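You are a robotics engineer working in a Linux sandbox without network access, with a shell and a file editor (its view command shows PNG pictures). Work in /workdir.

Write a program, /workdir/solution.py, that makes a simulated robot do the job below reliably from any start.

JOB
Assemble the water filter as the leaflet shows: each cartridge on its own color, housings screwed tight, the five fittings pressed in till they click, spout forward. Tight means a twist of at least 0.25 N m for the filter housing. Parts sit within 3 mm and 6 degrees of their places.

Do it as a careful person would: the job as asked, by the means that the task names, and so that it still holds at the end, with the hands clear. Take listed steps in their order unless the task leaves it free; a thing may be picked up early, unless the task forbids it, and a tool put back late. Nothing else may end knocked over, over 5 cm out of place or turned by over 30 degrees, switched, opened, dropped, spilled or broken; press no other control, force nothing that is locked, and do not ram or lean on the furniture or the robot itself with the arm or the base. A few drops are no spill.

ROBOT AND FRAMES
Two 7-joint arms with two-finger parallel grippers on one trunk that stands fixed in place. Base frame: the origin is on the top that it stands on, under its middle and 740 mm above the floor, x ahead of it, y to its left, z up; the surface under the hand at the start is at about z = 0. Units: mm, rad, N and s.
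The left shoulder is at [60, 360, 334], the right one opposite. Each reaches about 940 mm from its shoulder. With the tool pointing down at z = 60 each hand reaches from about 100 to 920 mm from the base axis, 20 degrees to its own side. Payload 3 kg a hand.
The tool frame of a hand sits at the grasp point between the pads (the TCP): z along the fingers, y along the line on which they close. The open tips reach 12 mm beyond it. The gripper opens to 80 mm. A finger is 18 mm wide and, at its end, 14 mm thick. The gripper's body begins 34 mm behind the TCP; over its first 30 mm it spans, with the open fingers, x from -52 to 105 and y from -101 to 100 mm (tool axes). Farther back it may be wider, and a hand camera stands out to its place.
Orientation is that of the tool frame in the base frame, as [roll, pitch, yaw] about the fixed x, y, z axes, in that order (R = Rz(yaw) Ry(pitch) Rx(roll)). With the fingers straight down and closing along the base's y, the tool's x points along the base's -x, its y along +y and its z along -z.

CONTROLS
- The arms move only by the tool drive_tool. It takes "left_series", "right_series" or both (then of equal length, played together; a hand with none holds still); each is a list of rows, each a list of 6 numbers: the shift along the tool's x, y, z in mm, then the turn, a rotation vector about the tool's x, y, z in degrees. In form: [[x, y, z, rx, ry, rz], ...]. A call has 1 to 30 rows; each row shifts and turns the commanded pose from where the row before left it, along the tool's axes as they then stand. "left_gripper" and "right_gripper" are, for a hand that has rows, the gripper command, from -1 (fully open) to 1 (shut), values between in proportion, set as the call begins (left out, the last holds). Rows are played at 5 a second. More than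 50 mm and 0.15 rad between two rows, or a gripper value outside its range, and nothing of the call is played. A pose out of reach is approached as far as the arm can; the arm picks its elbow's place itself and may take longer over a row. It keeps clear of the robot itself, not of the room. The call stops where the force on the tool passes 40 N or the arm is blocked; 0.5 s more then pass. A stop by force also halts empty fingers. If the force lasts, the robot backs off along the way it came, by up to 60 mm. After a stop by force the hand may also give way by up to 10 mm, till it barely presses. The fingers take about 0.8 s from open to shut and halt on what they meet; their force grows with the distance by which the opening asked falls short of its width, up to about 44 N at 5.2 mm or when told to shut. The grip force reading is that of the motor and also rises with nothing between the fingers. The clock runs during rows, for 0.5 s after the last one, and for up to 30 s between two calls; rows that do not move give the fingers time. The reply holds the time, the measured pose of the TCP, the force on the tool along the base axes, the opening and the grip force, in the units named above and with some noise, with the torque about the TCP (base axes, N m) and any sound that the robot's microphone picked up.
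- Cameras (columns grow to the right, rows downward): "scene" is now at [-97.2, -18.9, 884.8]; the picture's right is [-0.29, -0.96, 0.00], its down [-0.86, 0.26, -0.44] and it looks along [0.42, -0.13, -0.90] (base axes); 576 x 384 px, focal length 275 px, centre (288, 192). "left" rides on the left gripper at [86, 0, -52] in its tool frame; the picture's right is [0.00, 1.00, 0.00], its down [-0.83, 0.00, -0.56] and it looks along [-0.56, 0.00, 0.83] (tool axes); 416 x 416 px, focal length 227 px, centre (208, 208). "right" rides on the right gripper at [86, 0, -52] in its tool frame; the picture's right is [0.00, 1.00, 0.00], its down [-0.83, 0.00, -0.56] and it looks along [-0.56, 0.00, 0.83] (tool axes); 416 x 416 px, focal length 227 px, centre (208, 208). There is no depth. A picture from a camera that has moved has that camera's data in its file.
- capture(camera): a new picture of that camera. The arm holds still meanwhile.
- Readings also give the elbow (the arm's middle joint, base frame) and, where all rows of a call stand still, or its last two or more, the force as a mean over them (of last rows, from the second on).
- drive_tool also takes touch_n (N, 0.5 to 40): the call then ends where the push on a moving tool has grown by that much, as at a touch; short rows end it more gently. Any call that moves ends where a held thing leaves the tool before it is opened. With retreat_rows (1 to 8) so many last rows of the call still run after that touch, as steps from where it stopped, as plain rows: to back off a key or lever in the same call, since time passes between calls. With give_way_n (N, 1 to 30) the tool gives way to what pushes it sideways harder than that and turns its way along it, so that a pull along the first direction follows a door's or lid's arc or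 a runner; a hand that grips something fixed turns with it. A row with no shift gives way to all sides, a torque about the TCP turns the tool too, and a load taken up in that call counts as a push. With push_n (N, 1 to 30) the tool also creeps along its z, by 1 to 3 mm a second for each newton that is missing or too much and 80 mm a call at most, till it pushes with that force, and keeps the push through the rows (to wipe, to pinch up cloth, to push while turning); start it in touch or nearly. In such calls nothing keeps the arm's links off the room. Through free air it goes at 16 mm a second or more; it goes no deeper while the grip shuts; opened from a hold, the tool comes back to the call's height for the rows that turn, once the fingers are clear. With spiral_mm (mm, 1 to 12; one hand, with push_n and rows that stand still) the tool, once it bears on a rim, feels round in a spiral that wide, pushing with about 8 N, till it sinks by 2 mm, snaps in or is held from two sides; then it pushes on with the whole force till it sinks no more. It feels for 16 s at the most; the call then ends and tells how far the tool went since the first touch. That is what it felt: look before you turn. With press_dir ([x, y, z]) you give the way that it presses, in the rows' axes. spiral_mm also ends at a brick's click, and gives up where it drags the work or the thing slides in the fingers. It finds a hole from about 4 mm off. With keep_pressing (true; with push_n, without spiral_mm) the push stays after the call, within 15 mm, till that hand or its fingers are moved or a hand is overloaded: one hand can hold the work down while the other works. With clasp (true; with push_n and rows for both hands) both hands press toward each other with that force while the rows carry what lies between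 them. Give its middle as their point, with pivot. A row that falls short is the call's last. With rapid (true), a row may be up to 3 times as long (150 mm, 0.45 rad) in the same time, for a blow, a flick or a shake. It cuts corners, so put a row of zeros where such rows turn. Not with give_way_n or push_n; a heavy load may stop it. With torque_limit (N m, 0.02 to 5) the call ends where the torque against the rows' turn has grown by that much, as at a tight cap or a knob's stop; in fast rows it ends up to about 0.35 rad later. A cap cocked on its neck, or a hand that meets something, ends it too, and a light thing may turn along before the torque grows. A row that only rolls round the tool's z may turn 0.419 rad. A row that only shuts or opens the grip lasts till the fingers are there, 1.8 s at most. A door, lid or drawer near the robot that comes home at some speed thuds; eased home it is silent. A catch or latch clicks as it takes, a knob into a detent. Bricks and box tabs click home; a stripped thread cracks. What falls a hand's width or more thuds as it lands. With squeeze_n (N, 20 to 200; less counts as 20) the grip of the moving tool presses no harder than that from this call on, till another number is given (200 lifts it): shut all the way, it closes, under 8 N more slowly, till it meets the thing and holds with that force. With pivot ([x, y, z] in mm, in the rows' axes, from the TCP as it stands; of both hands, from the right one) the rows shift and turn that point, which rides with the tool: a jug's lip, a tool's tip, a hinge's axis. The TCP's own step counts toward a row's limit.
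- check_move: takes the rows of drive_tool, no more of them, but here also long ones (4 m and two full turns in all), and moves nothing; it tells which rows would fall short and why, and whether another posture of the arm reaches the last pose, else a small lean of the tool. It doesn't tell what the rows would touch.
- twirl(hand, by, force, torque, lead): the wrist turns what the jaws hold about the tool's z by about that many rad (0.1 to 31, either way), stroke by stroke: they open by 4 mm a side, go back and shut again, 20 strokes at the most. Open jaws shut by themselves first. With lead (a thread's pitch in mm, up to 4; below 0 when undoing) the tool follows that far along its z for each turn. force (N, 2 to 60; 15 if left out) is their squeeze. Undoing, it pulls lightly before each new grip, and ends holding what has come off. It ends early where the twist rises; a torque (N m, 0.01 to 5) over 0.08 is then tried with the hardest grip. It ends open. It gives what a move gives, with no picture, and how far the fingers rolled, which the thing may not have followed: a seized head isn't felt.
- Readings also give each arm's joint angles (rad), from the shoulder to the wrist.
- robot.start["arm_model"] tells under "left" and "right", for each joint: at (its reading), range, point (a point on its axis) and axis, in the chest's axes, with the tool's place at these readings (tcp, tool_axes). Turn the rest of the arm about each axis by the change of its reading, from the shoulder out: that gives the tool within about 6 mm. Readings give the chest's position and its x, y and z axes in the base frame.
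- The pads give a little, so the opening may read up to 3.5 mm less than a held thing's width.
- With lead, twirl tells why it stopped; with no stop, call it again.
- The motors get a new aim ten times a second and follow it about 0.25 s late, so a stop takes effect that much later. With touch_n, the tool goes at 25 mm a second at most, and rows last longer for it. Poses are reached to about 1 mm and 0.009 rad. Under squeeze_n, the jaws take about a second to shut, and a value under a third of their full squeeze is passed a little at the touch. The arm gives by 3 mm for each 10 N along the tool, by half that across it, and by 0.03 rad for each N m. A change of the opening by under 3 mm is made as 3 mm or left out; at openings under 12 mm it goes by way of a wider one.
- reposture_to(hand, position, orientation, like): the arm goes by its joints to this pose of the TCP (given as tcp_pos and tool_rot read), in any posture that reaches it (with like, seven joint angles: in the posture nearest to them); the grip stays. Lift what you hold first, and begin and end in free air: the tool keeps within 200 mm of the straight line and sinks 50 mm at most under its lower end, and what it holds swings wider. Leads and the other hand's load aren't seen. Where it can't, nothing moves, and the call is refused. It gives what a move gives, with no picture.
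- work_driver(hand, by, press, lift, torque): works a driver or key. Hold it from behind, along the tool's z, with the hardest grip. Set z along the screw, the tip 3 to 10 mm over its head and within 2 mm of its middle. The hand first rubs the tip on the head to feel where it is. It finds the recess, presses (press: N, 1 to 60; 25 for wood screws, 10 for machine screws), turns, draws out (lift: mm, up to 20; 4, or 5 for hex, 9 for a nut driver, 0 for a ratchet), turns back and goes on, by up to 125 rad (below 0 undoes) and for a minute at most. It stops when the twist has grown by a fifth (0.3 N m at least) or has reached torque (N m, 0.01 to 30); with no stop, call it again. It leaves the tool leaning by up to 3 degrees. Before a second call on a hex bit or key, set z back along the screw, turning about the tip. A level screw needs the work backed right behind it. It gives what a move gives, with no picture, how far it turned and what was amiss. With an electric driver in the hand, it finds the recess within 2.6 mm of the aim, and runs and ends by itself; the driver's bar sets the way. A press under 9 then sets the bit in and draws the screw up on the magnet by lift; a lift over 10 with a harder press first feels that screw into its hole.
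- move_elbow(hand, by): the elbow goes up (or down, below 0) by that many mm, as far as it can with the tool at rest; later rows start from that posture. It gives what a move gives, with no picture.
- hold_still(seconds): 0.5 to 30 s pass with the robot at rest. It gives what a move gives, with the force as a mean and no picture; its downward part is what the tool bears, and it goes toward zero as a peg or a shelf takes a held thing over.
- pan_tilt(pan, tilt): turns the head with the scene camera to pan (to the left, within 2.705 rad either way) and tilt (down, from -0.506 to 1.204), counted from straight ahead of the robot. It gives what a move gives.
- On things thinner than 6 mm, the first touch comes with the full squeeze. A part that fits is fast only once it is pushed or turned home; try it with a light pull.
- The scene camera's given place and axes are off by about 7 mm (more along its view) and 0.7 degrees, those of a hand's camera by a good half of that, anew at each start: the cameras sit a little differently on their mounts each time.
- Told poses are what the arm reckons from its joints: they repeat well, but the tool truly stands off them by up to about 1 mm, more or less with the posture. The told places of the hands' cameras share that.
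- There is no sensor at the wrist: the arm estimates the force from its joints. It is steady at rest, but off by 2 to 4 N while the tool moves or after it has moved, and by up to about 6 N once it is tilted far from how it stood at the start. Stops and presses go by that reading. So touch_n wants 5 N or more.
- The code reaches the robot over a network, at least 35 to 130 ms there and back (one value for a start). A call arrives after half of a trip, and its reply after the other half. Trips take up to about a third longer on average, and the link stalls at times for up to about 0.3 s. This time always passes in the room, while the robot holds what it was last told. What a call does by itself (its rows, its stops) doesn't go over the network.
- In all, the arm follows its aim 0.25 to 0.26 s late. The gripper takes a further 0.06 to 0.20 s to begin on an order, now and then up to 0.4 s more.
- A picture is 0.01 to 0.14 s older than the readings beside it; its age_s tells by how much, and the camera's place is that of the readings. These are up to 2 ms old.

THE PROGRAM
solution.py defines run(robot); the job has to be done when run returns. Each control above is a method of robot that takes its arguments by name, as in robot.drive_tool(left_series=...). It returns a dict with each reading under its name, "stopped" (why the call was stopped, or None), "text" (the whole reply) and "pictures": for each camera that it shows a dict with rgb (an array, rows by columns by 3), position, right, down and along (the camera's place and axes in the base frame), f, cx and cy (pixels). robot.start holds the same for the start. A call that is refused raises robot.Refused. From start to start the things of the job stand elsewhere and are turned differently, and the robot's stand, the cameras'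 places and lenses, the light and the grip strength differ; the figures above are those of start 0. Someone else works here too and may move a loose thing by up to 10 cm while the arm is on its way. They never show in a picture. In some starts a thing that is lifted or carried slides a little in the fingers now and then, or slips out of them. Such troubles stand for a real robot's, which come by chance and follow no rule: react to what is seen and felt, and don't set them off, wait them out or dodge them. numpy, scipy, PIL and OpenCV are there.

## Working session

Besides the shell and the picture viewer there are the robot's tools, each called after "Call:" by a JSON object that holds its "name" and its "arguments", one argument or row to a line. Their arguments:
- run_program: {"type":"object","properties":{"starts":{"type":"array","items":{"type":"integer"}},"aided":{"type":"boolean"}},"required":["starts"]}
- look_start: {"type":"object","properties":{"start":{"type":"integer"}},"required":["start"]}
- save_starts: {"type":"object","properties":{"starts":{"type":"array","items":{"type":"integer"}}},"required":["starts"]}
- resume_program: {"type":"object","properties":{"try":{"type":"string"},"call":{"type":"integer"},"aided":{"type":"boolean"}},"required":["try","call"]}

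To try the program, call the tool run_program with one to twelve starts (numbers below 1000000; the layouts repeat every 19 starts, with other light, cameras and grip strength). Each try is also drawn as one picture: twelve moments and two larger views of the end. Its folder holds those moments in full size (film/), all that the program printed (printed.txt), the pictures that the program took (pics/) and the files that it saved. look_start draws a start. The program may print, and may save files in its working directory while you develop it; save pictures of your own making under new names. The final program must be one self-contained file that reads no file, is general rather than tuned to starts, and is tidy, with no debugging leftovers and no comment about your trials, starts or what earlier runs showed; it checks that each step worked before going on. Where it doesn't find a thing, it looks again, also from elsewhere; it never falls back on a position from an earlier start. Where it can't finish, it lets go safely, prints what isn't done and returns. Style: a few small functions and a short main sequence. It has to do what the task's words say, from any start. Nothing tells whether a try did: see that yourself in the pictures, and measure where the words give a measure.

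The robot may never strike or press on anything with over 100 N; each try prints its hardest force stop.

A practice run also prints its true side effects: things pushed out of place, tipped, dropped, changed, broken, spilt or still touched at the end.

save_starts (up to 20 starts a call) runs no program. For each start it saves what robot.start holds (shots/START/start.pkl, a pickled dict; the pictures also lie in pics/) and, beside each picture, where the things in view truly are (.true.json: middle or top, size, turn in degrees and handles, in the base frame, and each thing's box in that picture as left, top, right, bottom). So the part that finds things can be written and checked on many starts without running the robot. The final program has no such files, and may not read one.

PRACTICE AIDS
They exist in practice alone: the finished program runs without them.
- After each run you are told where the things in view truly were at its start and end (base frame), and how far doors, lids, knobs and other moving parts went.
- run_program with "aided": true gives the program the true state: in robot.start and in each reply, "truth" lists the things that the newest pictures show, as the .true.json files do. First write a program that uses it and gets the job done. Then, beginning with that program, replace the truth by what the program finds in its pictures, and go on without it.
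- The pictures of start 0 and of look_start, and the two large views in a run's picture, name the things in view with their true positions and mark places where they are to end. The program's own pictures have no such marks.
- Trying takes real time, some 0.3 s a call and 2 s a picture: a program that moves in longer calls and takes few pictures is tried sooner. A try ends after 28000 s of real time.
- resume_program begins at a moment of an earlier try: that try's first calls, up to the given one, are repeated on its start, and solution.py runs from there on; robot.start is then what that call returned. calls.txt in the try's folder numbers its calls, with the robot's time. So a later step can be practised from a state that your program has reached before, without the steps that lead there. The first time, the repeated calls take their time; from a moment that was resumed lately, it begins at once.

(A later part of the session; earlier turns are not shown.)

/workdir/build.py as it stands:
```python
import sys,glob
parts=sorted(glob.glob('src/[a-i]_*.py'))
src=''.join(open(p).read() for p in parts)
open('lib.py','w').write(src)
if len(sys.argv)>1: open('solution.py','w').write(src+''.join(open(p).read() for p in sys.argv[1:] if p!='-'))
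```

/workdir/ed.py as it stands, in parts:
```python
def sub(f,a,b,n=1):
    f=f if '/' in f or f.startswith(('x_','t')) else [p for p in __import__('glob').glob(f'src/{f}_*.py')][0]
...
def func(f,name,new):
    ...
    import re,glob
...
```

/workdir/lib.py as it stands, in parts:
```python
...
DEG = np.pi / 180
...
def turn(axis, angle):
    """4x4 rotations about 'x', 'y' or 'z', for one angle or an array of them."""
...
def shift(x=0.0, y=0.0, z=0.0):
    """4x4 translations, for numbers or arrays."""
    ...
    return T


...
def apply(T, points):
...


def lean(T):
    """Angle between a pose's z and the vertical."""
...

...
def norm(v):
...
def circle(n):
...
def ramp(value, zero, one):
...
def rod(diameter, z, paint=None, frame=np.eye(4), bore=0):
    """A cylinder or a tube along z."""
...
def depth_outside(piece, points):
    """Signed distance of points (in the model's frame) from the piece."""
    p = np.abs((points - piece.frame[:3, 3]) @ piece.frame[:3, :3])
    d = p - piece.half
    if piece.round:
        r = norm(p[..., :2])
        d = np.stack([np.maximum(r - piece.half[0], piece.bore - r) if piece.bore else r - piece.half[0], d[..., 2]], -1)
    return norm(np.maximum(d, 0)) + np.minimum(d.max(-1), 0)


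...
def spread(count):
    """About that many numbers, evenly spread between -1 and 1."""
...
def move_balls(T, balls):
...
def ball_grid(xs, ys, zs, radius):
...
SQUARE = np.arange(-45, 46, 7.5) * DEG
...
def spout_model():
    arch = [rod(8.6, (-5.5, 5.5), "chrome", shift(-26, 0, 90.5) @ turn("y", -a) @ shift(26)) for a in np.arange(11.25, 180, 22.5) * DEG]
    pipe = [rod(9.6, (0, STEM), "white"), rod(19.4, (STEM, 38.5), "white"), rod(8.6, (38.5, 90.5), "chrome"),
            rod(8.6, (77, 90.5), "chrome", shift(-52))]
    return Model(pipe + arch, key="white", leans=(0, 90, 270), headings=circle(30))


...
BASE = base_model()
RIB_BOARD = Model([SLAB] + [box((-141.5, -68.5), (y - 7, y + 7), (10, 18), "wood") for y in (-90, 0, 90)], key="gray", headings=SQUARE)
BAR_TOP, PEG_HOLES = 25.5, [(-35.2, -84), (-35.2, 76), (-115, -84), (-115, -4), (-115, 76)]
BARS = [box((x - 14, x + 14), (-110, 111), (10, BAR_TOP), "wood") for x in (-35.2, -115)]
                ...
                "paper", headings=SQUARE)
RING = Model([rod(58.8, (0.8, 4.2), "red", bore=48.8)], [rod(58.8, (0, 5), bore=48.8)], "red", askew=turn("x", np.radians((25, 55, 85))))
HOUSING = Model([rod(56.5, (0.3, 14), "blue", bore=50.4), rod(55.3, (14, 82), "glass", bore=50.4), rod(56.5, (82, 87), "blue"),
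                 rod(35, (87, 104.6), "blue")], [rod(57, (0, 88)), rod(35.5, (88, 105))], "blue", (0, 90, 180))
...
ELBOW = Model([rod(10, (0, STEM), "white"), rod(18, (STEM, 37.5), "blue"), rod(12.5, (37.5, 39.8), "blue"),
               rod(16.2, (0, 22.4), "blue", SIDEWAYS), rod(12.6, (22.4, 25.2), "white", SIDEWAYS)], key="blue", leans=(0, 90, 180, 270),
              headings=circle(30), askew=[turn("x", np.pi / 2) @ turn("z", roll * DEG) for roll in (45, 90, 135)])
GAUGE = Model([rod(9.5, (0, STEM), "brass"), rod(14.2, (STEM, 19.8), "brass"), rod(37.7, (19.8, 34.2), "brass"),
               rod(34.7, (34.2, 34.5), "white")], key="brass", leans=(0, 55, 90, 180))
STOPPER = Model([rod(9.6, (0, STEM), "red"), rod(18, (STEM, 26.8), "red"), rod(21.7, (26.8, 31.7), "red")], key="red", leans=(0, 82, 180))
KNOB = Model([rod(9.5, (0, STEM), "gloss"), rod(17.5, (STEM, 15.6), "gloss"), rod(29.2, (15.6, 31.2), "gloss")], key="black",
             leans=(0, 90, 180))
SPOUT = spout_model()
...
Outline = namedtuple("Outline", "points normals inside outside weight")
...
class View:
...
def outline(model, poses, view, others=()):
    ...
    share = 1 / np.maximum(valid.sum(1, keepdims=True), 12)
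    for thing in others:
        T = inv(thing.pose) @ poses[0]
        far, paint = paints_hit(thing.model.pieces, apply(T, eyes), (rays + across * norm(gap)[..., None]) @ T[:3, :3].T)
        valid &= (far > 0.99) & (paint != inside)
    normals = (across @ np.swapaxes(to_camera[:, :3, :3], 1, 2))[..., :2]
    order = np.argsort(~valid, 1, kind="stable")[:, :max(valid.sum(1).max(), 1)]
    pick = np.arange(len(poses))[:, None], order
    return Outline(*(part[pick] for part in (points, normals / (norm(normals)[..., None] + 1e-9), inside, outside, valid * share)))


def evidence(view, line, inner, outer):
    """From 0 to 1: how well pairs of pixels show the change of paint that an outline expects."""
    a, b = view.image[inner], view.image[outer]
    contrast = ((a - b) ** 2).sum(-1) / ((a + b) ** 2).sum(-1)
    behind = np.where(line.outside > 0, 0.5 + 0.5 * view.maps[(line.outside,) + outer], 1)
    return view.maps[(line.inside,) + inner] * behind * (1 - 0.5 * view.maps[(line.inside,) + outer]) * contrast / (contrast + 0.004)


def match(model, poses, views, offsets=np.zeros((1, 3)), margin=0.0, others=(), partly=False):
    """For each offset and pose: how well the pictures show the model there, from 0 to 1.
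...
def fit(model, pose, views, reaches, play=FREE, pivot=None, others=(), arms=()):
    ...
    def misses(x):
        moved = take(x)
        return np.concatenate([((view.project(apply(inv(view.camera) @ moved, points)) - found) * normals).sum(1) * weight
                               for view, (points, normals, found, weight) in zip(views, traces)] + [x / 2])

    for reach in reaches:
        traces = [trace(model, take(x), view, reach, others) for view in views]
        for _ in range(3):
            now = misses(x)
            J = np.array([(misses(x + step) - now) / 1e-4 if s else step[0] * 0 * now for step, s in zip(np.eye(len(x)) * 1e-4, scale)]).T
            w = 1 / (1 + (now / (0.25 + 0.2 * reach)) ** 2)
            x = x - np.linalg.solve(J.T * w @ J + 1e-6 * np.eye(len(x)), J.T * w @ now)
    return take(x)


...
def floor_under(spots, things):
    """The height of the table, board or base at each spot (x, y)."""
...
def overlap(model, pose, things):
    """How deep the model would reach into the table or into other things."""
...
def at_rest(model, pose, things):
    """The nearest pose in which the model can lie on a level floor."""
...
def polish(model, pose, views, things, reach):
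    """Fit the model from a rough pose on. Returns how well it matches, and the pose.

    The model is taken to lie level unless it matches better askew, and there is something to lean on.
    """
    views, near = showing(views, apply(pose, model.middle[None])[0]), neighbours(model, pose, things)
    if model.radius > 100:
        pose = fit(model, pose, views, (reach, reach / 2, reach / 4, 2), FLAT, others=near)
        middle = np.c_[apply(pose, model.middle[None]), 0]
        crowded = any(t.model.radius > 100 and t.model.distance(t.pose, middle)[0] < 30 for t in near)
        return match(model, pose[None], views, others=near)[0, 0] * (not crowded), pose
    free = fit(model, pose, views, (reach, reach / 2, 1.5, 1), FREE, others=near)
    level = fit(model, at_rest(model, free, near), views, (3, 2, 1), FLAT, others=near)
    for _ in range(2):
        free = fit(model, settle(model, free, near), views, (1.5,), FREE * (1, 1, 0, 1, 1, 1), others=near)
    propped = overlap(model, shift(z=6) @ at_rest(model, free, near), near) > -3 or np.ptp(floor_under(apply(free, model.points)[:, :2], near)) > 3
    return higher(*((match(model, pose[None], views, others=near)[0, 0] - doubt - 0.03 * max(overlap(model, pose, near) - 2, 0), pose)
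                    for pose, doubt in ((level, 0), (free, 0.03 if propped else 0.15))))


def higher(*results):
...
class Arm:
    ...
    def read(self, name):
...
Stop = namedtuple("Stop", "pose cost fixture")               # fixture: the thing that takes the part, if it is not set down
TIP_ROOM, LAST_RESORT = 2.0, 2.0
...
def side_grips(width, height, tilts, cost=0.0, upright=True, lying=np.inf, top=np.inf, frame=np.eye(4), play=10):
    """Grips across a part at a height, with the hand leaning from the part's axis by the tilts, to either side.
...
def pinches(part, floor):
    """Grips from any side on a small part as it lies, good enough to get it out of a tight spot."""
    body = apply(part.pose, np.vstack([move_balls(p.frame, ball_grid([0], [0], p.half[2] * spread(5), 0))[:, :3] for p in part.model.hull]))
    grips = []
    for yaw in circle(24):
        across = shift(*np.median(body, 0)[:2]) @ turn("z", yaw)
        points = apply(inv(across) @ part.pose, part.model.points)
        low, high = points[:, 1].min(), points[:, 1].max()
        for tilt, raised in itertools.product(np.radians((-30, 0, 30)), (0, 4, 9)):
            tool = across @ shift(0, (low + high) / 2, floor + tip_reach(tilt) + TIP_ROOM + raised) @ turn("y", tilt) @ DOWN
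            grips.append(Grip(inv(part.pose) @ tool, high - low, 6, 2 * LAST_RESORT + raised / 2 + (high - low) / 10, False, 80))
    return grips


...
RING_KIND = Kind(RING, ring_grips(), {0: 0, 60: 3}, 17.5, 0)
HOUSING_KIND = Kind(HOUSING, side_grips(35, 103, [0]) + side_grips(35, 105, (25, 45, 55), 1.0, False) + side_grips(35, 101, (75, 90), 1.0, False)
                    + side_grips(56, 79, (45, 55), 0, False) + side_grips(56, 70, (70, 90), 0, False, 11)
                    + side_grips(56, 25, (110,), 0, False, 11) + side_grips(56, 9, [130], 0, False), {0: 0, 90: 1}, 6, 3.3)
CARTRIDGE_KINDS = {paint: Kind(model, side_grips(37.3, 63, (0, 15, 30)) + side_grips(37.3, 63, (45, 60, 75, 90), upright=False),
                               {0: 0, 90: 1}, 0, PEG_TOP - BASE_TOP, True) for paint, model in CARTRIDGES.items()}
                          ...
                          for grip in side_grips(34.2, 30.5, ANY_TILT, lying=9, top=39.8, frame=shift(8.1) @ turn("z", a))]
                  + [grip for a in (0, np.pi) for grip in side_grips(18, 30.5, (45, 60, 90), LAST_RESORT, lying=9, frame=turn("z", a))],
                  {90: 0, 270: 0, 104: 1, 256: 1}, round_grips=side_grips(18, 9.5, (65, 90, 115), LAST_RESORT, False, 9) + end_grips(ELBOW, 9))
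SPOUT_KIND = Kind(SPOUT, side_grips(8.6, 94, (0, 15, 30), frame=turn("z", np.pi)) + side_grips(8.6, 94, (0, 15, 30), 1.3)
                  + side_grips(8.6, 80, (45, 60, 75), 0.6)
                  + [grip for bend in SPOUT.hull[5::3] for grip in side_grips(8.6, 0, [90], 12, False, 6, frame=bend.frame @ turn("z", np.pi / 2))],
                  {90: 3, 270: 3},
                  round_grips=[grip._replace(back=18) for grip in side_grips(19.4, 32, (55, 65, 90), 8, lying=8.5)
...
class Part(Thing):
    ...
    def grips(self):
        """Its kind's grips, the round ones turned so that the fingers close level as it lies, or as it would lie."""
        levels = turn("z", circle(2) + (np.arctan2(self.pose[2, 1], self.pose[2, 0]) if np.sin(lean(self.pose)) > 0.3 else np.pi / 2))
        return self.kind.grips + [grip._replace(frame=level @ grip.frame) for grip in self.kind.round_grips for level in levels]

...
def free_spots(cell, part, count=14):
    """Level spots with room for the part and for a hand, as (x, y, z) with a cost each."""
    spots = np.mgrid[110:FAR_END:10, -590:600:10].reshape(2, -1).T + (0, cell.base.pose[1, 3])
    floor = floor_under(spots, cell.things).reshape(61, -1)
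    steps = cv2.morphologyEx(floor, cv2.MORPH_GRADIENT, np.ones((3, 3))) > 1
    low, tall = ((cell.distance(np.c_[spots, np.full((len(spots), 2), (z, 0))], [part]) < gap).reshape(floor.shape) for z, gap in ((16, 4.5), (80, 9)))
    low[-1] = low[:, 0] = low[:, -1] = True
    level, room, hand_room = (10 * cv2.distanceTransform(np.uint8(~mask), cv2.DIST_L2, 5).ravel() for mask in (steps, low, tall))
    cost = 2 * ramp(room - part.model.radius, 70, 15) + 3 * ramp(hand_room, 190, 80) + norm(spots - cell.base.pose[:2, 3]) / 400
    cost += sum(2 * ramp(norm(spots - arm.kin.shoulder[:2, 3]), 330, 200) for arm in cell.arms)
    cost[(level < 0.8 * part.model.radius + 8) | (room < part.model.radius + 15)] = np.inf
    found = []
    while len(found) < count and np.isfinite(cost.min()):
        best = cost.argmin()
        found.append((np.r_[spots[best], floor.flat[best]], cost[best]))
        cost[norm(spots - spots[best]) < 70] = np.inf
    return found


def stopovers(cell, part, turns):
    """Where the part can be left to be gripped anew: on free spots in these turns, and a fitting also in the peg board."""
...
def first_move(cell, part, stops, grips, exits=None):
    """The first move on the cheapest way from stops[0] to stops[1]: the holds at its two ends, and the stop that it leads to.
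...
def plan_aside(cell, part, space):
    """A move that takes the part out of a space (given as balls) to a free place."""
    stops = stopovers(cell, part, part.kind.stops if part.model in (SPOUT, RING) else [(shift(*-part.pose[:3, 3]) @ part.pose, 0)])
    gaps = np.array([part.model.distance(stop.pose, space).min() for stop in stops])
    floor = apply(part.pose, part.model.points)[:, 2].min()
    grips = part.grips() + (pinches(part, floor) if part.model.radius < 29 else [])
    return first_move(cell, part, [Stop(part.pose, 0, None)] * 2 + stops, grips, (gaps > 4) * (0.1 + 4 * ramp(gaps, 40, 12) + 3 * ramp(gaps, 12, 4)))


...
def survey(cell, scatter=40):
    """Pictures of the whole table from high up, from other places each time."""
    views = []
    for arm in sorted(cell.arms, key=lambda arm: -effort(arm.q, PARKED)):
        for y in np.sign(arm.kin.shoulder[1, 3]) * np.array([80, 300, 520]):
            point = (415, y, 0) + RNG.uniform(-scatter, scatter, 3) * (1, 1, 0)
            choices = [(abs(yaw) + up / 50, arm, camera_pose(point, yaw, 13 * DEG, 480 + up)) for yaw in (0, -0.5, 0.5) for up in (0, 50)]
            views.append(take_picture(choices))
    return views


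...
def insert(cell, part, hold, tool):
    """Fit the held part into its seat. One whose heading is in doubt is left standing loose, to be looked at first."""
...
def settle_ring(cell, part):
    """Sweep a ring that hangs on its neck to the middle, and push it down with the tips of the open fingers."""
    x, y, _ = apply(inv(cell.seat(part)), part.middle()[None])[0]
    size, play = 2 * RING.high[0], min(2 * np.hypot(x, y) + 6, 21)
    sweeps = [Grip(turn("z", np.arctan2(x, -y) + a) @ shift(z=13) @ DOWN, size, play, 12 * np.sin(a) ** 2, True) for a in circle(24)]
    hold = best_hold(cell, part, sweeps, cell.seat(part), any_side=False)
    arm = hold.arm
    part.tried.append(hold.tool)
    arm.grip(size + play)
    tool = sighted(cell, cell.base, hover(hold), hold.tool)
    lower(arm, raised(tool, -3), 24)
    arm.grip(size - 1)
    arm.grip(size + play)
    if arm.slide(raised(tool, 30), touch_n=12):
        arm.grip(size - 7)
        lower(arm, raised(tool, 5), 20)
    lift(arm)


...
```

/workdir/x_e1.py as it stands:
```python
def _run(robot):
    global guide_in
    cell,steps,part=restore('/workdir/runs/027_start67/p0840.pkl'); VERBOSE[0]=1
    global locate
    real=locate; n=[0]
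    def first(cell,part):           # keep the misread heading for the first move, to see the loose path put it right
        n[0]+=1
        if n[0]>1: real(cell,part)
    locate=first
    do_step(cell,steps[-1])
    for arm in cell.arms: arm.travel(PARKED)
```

```bash
cd /workdir && cp -r src /tmp/src_before_tidy && python3 build.py && cp lib.py /tmp/lib_before.py && cat > /tmp/tidy.py <<'EOF'
import sys; sys.path.insert(0,'/workdir')
from ed import sub
sub('b','''    arch = [rod(8.6, (-5.5, 5.5), "chrome", shift(-26, 0, 90.5) @ turn("y", -a) @ shift(26)) for a in np.arange(11.25, 180, 22.5) * DEG]
''','''    arch = [rod(8.6, (-5.5, 5.5), "chrome", shift(-26, 0, 90.5) @ turn("y", -a) @ shift(26))
            for a in np.arange(11.25, 180, 22.5) * DEG]
''')
sub('b','''"wood") for y in (-90, 0, 90)], key="gray", headings=SQUARE)''','''"wood") for y in (-90, 0, 90)],
                  key="gray", headings=SQUARE)''')
sub('b','''bore=48.8)], "red", askew=turn("x", np.radians((25, 55, 85))))''','''bore=48.8)], "red",
             askew=turn("x", np.radians((25, 55, 85))))''')
sub('b','''SIDEWAYS)], key="blue", leans=(0, 90, 180, 270),
              headings=circle(30), askew=''','''SIDEWAYS)],
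              key="blue", leans=(0, 90, 180, 270), headings=circle(30),
              askew=''')
sub('b','''(26.8, 31.7), "red")], key="red", leans=(0, 82, 180))''','''(26.8, 31.7), "red")],
                key="red", leans=(0, 82, 180))''')
sub('d','''    return Outline(*(part[pick] for part in (points, normals / (norm(normals)[..., None] + 1e-9), inside, outside, valid * share)))''',
'''    return Outline(*(part[pick] for part in (points, normals, inside, outside, valid * share)))''')
sub('d','''[..., :2]
    order =''','''[..., :2]
    normals /= norm(normals)[..., None] + 1e-9
    order =''')
sub('d','''    return view.maps[(line.inside,) + inner] * behind * (1 - 0.5 * view.maps[(line.inside,) + outer]) * contrast / (contrast + 0.004)''',
'''    within, beyond = view.maps[(line.inside,) + inner], view.maps[(line.inside,) + outer]
    return within * behind * (1 - 0.5 * beyond) * contrast / (contrast + 0.004)''')
sub('d','''            J = np.array([(misses(x + step) - now) / 1e-4 if s else step[0] * 0 * now for step, s in zip(np.eye(len(x)) * 1e-4, scale)]).T''',
'''            J = np.array([misses(x + step) - now if s else 0 * now for step, s in zip(np.eye(len(x)) * 1e-4, scale)]).T / 1e-4''')
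sub('d','''    propped = overlap(model, shift(z=6) @ at_rest(model, free, near), near) > -3 or np.ptp(floor_under(apply(free, model.points)[:, :2], near)) > 3
    return higher(*((match(model, pose[None], views, others=near)[0, 0] - doubt - 0.03 * max(overlap(model, pose, near) - 2, 0), pose)
                    for pose, doubt in ((level, 0), (free, 0.03 if propped else 0.15))))
''','''    uneven = np.ptp(floor_under(apply(free, model.points)[:, :2], near)) > 3
    propped = uneven or overlap(model, shift(z=6) @ at_rest(model, free, near), near) > -3

    def rated(pose, doubt):
        sunk = max(overlap(model, pose, near) - 2, 0)
        return match(model, pose[None], views, others=near)[0, 0] - doubt - 0.03 * sunk, pose

    return higher(rated(level, 0), rated(free, 0.03 if propped else 0.15))
''')
sub('f','''    body = apply(part.pose, np.vstack([move_balls(p.frame, ball_grid([0], [0], p.half[2] * spread(5), 0))[:, :3] for p in part.model.hull]))
    grips = []
''','''    axes = [move_balls(piece.frame, ball_grid([0], [0], piece.half[2] * spread(5), 0)) for piece in part.model.hull]
    body, grips = apply(part.pose, np.vstack(axes)[:, :3]), []
''')
sub('f','''side_grips(35, 105, (25, 45, 55), 1.0, False) + side_grips(35, 101, (75, 90), 1.0, False)
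                    + side_grips(56, 79, (45, 55), 0, False) + side_grips(56, 70, (70, 90), 0, False, 11)
                    + side_grips(56, 25, (110,), 0, False, 11) + side_grips(56, 9, [130], 0, False), {0: 0, 90: 1}, 6, 3.3)''',
'''side_grips(35, 105, (25, 45, 55), 1.0, False)
                    + side_grips(35, 101, (75, 90), 1.0, False) + side_grips(56, 79, (45, 55), 0, False)
                    + side_grips(56, 70, (70, 90), 0, False, 11) + side_grips(56, 25, [110], 0, False, 11)
                    + side_grips(56, 9, [130], 0, False), {0: 0, 90: 1}, 6, 3.3)''')
sub('f','''                  + [grip for a in (0, np.pi) for grip in side_grips(18, 30.5, (45, 60, 90), LAST_RESORT, lying=9, frame=turn("z", a))],
                  {90: 0, 270: 0, 104: 1, 256: 1}, round_grips=''','''                  + [grip for a in (0, np.pi)
                     for grip in side_grips(18, 30.5, (45, 60, 90), LAST_RESORT, lying=9, frame=turn("z", a))],
                  {90: 0, 270: 0, 104: 1, 256: 1},
                  round_grips=''')
sub('f','''                  + [grip for bend in SPOUT.hull[5::3] for grip in side_grips(8.6''','''                  + [grip for bend in SPOUT.hull[5::3]
                     for grip in side_grips(8.6''')
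sub('f','''        levels = turn("z", circle(2) + (np.arctan2(self.pose[2, 1], self.pose[2, 0]) if np.sin(lean(self.pose)) > 0.3 else np.pi / 2))
''','''        upward = np.arctan2(self.pose[2, 1], self.pose[2, 0]) if np.sin(lean(self.pose)) > 0.3 else np.pi / 2
        levels = turn("z", upward + circle(2))
''')
sub('f','''< gap).reshape(floor.shape) for z, gap in ((16, 4.5), (80, 9)))''','''< gap).reshape(floor.shape)
                 for z, gap in ((16, 4.5), (80, 9)))''')
sub('f','''    stops = stopovers(cell, part, part.kind.stops if part.model in (SPOUT, RING) else [(shift(*-part.pose[:3, 3]) @ part.pose, 0)])
''','''    as_it_lies = [(shift(*-part.pose[:3, 3]) @ part.pose, 0)]
    stops = stopovers(cell, part, part.kind.stops if part.model in (SPOUT, RING) else as_it_lies)
''')
sub('f','''    return first_move(cell, part, [Stop(part.pose, 0, None)] * 2 + stops, grips, (gaps > 4) * (0.1 + 4 * ramp(gaps, 40, 12) + 3 * ramp(gaps, 12, 4)))''',
'''    exits = (gaps > 4) * (0.1 + 4 * ramp(gaps, 40, 12) + 3 * ramp(gaps, 12, 4))
    return first_move(cell, part, [Stop(part.pose, 0, None)] * 2 + stops, grips, exits)''')
sub('g','''480 + up)) for yaw in (0, -0.5, 0.5) for up in (0, 50)]''','''480 + up))
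                       for yaw in (0, -0.5, 0.5) for up in (0, 50)]''')
sub('h','''12 * np.sin(a) ** 2, True) for a in circle(24)]''','''12 * np.sin(a) ** 2, True)
              for a in circle(24)]''')
EOF
python3 /tmp/tidy.py && python3 - <<'EOF'
import glob
for f in sorted(glob.glob('/workdir/src/[a-i]_*.py')):
    s=open(f).read().strip('\n')+'\n'
    if 'i_main' not in f: s+='\n\n'
    open(f,'w').write(s)
EOF
python3 build.py && awk 'length($0)>130{print FILENAME":"FNR": "$0}' lib.py; python3 unused.py; diff /tmp/lib_before.py lib.py | grep -c '^[<>]'; grep -n -B3 '^# ------' lib.py | head -60; cat par.sh; cat tp.py
```

```text
unused def run
[]
undefined set()
76
24-    """The robot refused a call, and nothing moved."""
25-
26-
27:# ---------------------------------------------------------------- geometry
--
224-    return None
225-
226-
227:# ---------------------------------------------------------------- the things
--
291-PEDESTAL = Model([rod(170, (0, 270)), box((-160, 0), (-95, 95), (0, 130))])     # with the margin that the robot keeps
292-
293-
294:# ---------------------------------------------------------------- the arms and hands
--
421-    return 6 * np.maximum(0, 0.4 - joint_room(q)) + 0.4 * q[..., 2] ** 2 + 4 * np.maximum(0, 0.95 - q[..., 3])
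422-
423-
424:# ---------------------------------------------------------------- seeing
--
779-    return best
780-
781-
782:# ---------------------------------------------------------------- moving the arms
--
999-        return View(self.cell.robot.capture(camera=self.side)["pictures"][self.side], self)
1000-
1001-
1002:# ---------------------------------------------------------------- planning how a part gets to its seat
--
1262-    return np.vstack([np.vstack([links, hand]) - (0, 0, drop, 0) for drop in np.linspace(0, hold.rise, 4)])
1263-
1264-
1265:# ---------------------------------------------------------------- finding things
--
1444-    cell.unseen = []
1445-
1446-
1447:# ---------------------------------------------------------------- handling the parts
--
1654-    lift(arm)
1655-
1656-
1657:# ---------------------------------------------------------------- the job
# par.sh "cmd" : runs cmd on all layouts with two processes
export OMP_NUM_THREADS=1
$1 0 2 4 6 8 10 12 14 16 18 > v/o1 2>&1 &
$1 1 3 5 7 9 11 13 15 17 > v/o2 2>&1; wait; cat v/o1 v/o2 | sort -n -s
"offline planner test on fitted poses"
from ds import *
import sys,time,fake
def parts():
    P=[Part('seal ring',RING_KIND,shift(*at,BASE_TOP)) for at in NECKS.values()]
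    P+=[Part(n+' cartridge',CARTRIDGE_KINDS[p],shift(*NECKS[p],BASE_TOP)) for n,p in(('sediment','white'),('carbon','black'),('mineral','green'))]
    P+=[Part('filter housing',HOUSING_KIND,shift(*at,44.5)) for at in NECKS.values()]
    for n,k,p,a in(('inlet elbow',ELBOW_KIND,'blue',90),('pressure gauge',GAUGE_KIND,'brass',0),('flush stopper',STOPPER_KIND,'red',0),('tap knob',KNOB_KIND,'black',0),('filter spout',SPOUT_KIND,'white',0)):
        P.append(Part(n,k,shift(*PORTS[p],PORT_TOP-STEM)@turn('z',a*DEG)))
    return P
def level(m,P):
    return P@turn('z',np.arctan2(P[2,1],P[2,0])) if m.round and lean(P)>.1 else P
def setup(n):
    f,ce=pickle.load(open(f'v/fit{n}.pkl','rb')); cell=Cell(fake.Fake(lib,n)); cell.unseen=[]; P=parts(); M=dict(ITEMS); T=truths(log(n))
    for k,pose in f[3:]:
        p=next((p for p in P if p.name==k and p.pose is None),None)
        if p:
            p.pose=pose; d,dl,x=err(p,T)
            if p.model is RING: pose=shift(*pose[:2,3],18)
            else:
                if x['tilt']==0: pose=np.eye(4) if p.model.round else turn('z',heading(pose))
                if x['tilt']==180: pose=turn('x',np.pi)
                pose=shift(*(x['centre']-apply(pose,p.model.middle[None])[0]))@pose
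                low=apply(pose,p.model.points); fl=floor_under(low[:,:2],cell.things)
                if p.model is not SPOUT: pose=shift(z=np.clip((fl-low[:,2]).max(),0,2))@pose
            if p.model is SPOUT: pose=cell.peg_holes()[0]
            p.pose=level(p.model,pose); cell.all.append(p)
        elif k=='filter base': cell.base.pose=pose; cell.all.append(cell.base)
        elif 'peg' in k: cell.peg_board.pose=pose; cell.all.append(cell.peg_board)
        else: cell.all.append(Thing(k,M[k],pose))
    return cell,P
def why(arm,part,grip,pose):
    cell, hand = arm.cell, hand_balls(grip.width + grip.play)
    tools = pose @ part.kind.symmetries @ grip.frame
    tools = tools[(lean(tools) > 95 * DEG) & (move_balls(tools, hand) @ (0, 0, 1, -1) > 0.5).all(-1)]
    if not len(tools): return '-'
    balls = move_balls(shift(z=np.array([0, 6, 20, 45])[:, None]) @ tools, hand)
    room = cell.distance(balls, [part]).min((0,2)); own=part.model.distance(pose, balls).min((0, 2))
    if room.max()<.3:
        b=balls[:,room.argmax()]; t=min((t for t in cell.things if t is not part),key=lambda t:t.model.distance(t.pose,b).min()); return f'{t.name.split()[-1]}{room.max():.0f}'
    if own[room>.3].max()<.3: return 'own%.0f'%own.max()
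    q=np.vstack([arm.kin.postures(t,.09) for t in tools[(room>.3)&(own>.3)]])
    if not len(q): return 'ik'
    r=arm.room(q,hand[:1],skip=[part])[0]
    if r.max()<10: return 'link%.0f'%r.max()
    h=find_hold(arm,part,grip,pose)
    return 'OK%.1f'%h.cost if h else 'rise'
def table(cell,p,pose):
    for arm in cell.arms: print(' ',p.name,np.round(pose[:3,3]),np.round(pose[:3,2],1),arm.side,' '.join(f"{np.arccos(-g.frame[2,2])/DEG:.0f}/{g.width:.0f}:{w}" for g in p.grips() if g.play>5 and (w:=why(arm,p,g,pose))!='-'))
for n in map(int,sys.argv[1:] if __name__=='__main__' else []):
    cell,P=setup(n); out=''; t0=time.time()
    def go(p,clear=None):
        global out
        t=time.time(); o=p; p,(a,b,stop)=(p,clear) if clear else next_move(cell,p); out+='{spo}'*(o is not p); G=a.grip.frame; last=stop.fixture is cell.base
        out+=f"{a.arm.side[0]}{np.arccos(-G[2,2])/DEG:.0f}"+('!' if a.grip.cost>=2 else '')+(f"({a.cost:.0f},{b.cost:.0f})" if max(a.cost,b.cost)>2.5 else '')+('' if last else '>H>' if stop.fixture else f'>{lean(b.tool@inv(G))/DEG:.0f}>')+('' if time.time()-t<5 else f'[{time.time()-t:.0f}s]')
        arm=a.arm; cell.robot.op[arm.side]=a.grip.width+a.grip.play; cell.reply=cell.robot.rep()
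        for tag,h in(('toA',a),('toB',b),('park',None)):
            t=time.time()
            try: arm.travel(h.q if h else PARKED)
            except Setback:
                out+=' NOWAY-'+tag+' '; pickle.dump(dict(side=arm.side,q=arm.q,other=arm.other.q,goal=h.q if h else PARKED,hand=arm.outline(),things=[(t.name,t.pose) for t in cell.things if t is not arm.held]),open(f'v/noway{n}_{len(out)}.pkl','wb'))
                cell.robot.q[arm.side]=h.q if h else PARKED; cell.reply=cell.robot.rep()
            if time.time()-t>4: out+='[route %.0fs]'%(time.time()-t)
            if h is a: arm.carry(p,inv(G))
            elif h is b: arm.held=None; p.pose=b.tool@inv(G)
        p.pose=b.tool@inv(G); p.pose=level(p.model,p.pose if stop.fixture else at_rest(p.model,p.pose,cell.things)); p.done=p.fast=last
    lib.locate=lambda c,p:None; lib.move=lambda c,p,*m:(globals().__setitem__('out',out+' ASIDE '+p.name[-7:]+':'),go(p,m))
    for group in (P[:3],P[3:6],P[6:9],P[9:13],P[13:]):
        k=P.index(group[-1])+1
        if 3<k<14: free_hemmed_in(cell,P[:k],{6:P[6:9],9:P[9:13],13:P[13:]}[k])
        for rnd in range(3):
            for p in group:
                if p.done: continue
                out+=' '+p.name.split()[-1][:3]+':'
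                try:
                    for i in range(6):
                        if not p.done: go(p)
                except Setback:
                    out+='X'
        for p in group:
            if not p.done: out+=' FAIL'
            p.pose=cell.seat(p); p.done=p.fast=True
    print(n,'%.0fs'%(time.time()-t0),out,flush=True)
```

```bash
cd /workdir && python3 build.py x_debug.py && python3 -c "import solution" && echo ok && df -h . | tail -1 && free -m
```

```text
ok
/dev/vda        252G  9.9G   72G  13% /
               total        used        free      shared  buff/cache   available
Mem:            3984         416        3478          13         333        3568
Swap:              0           0           0
```

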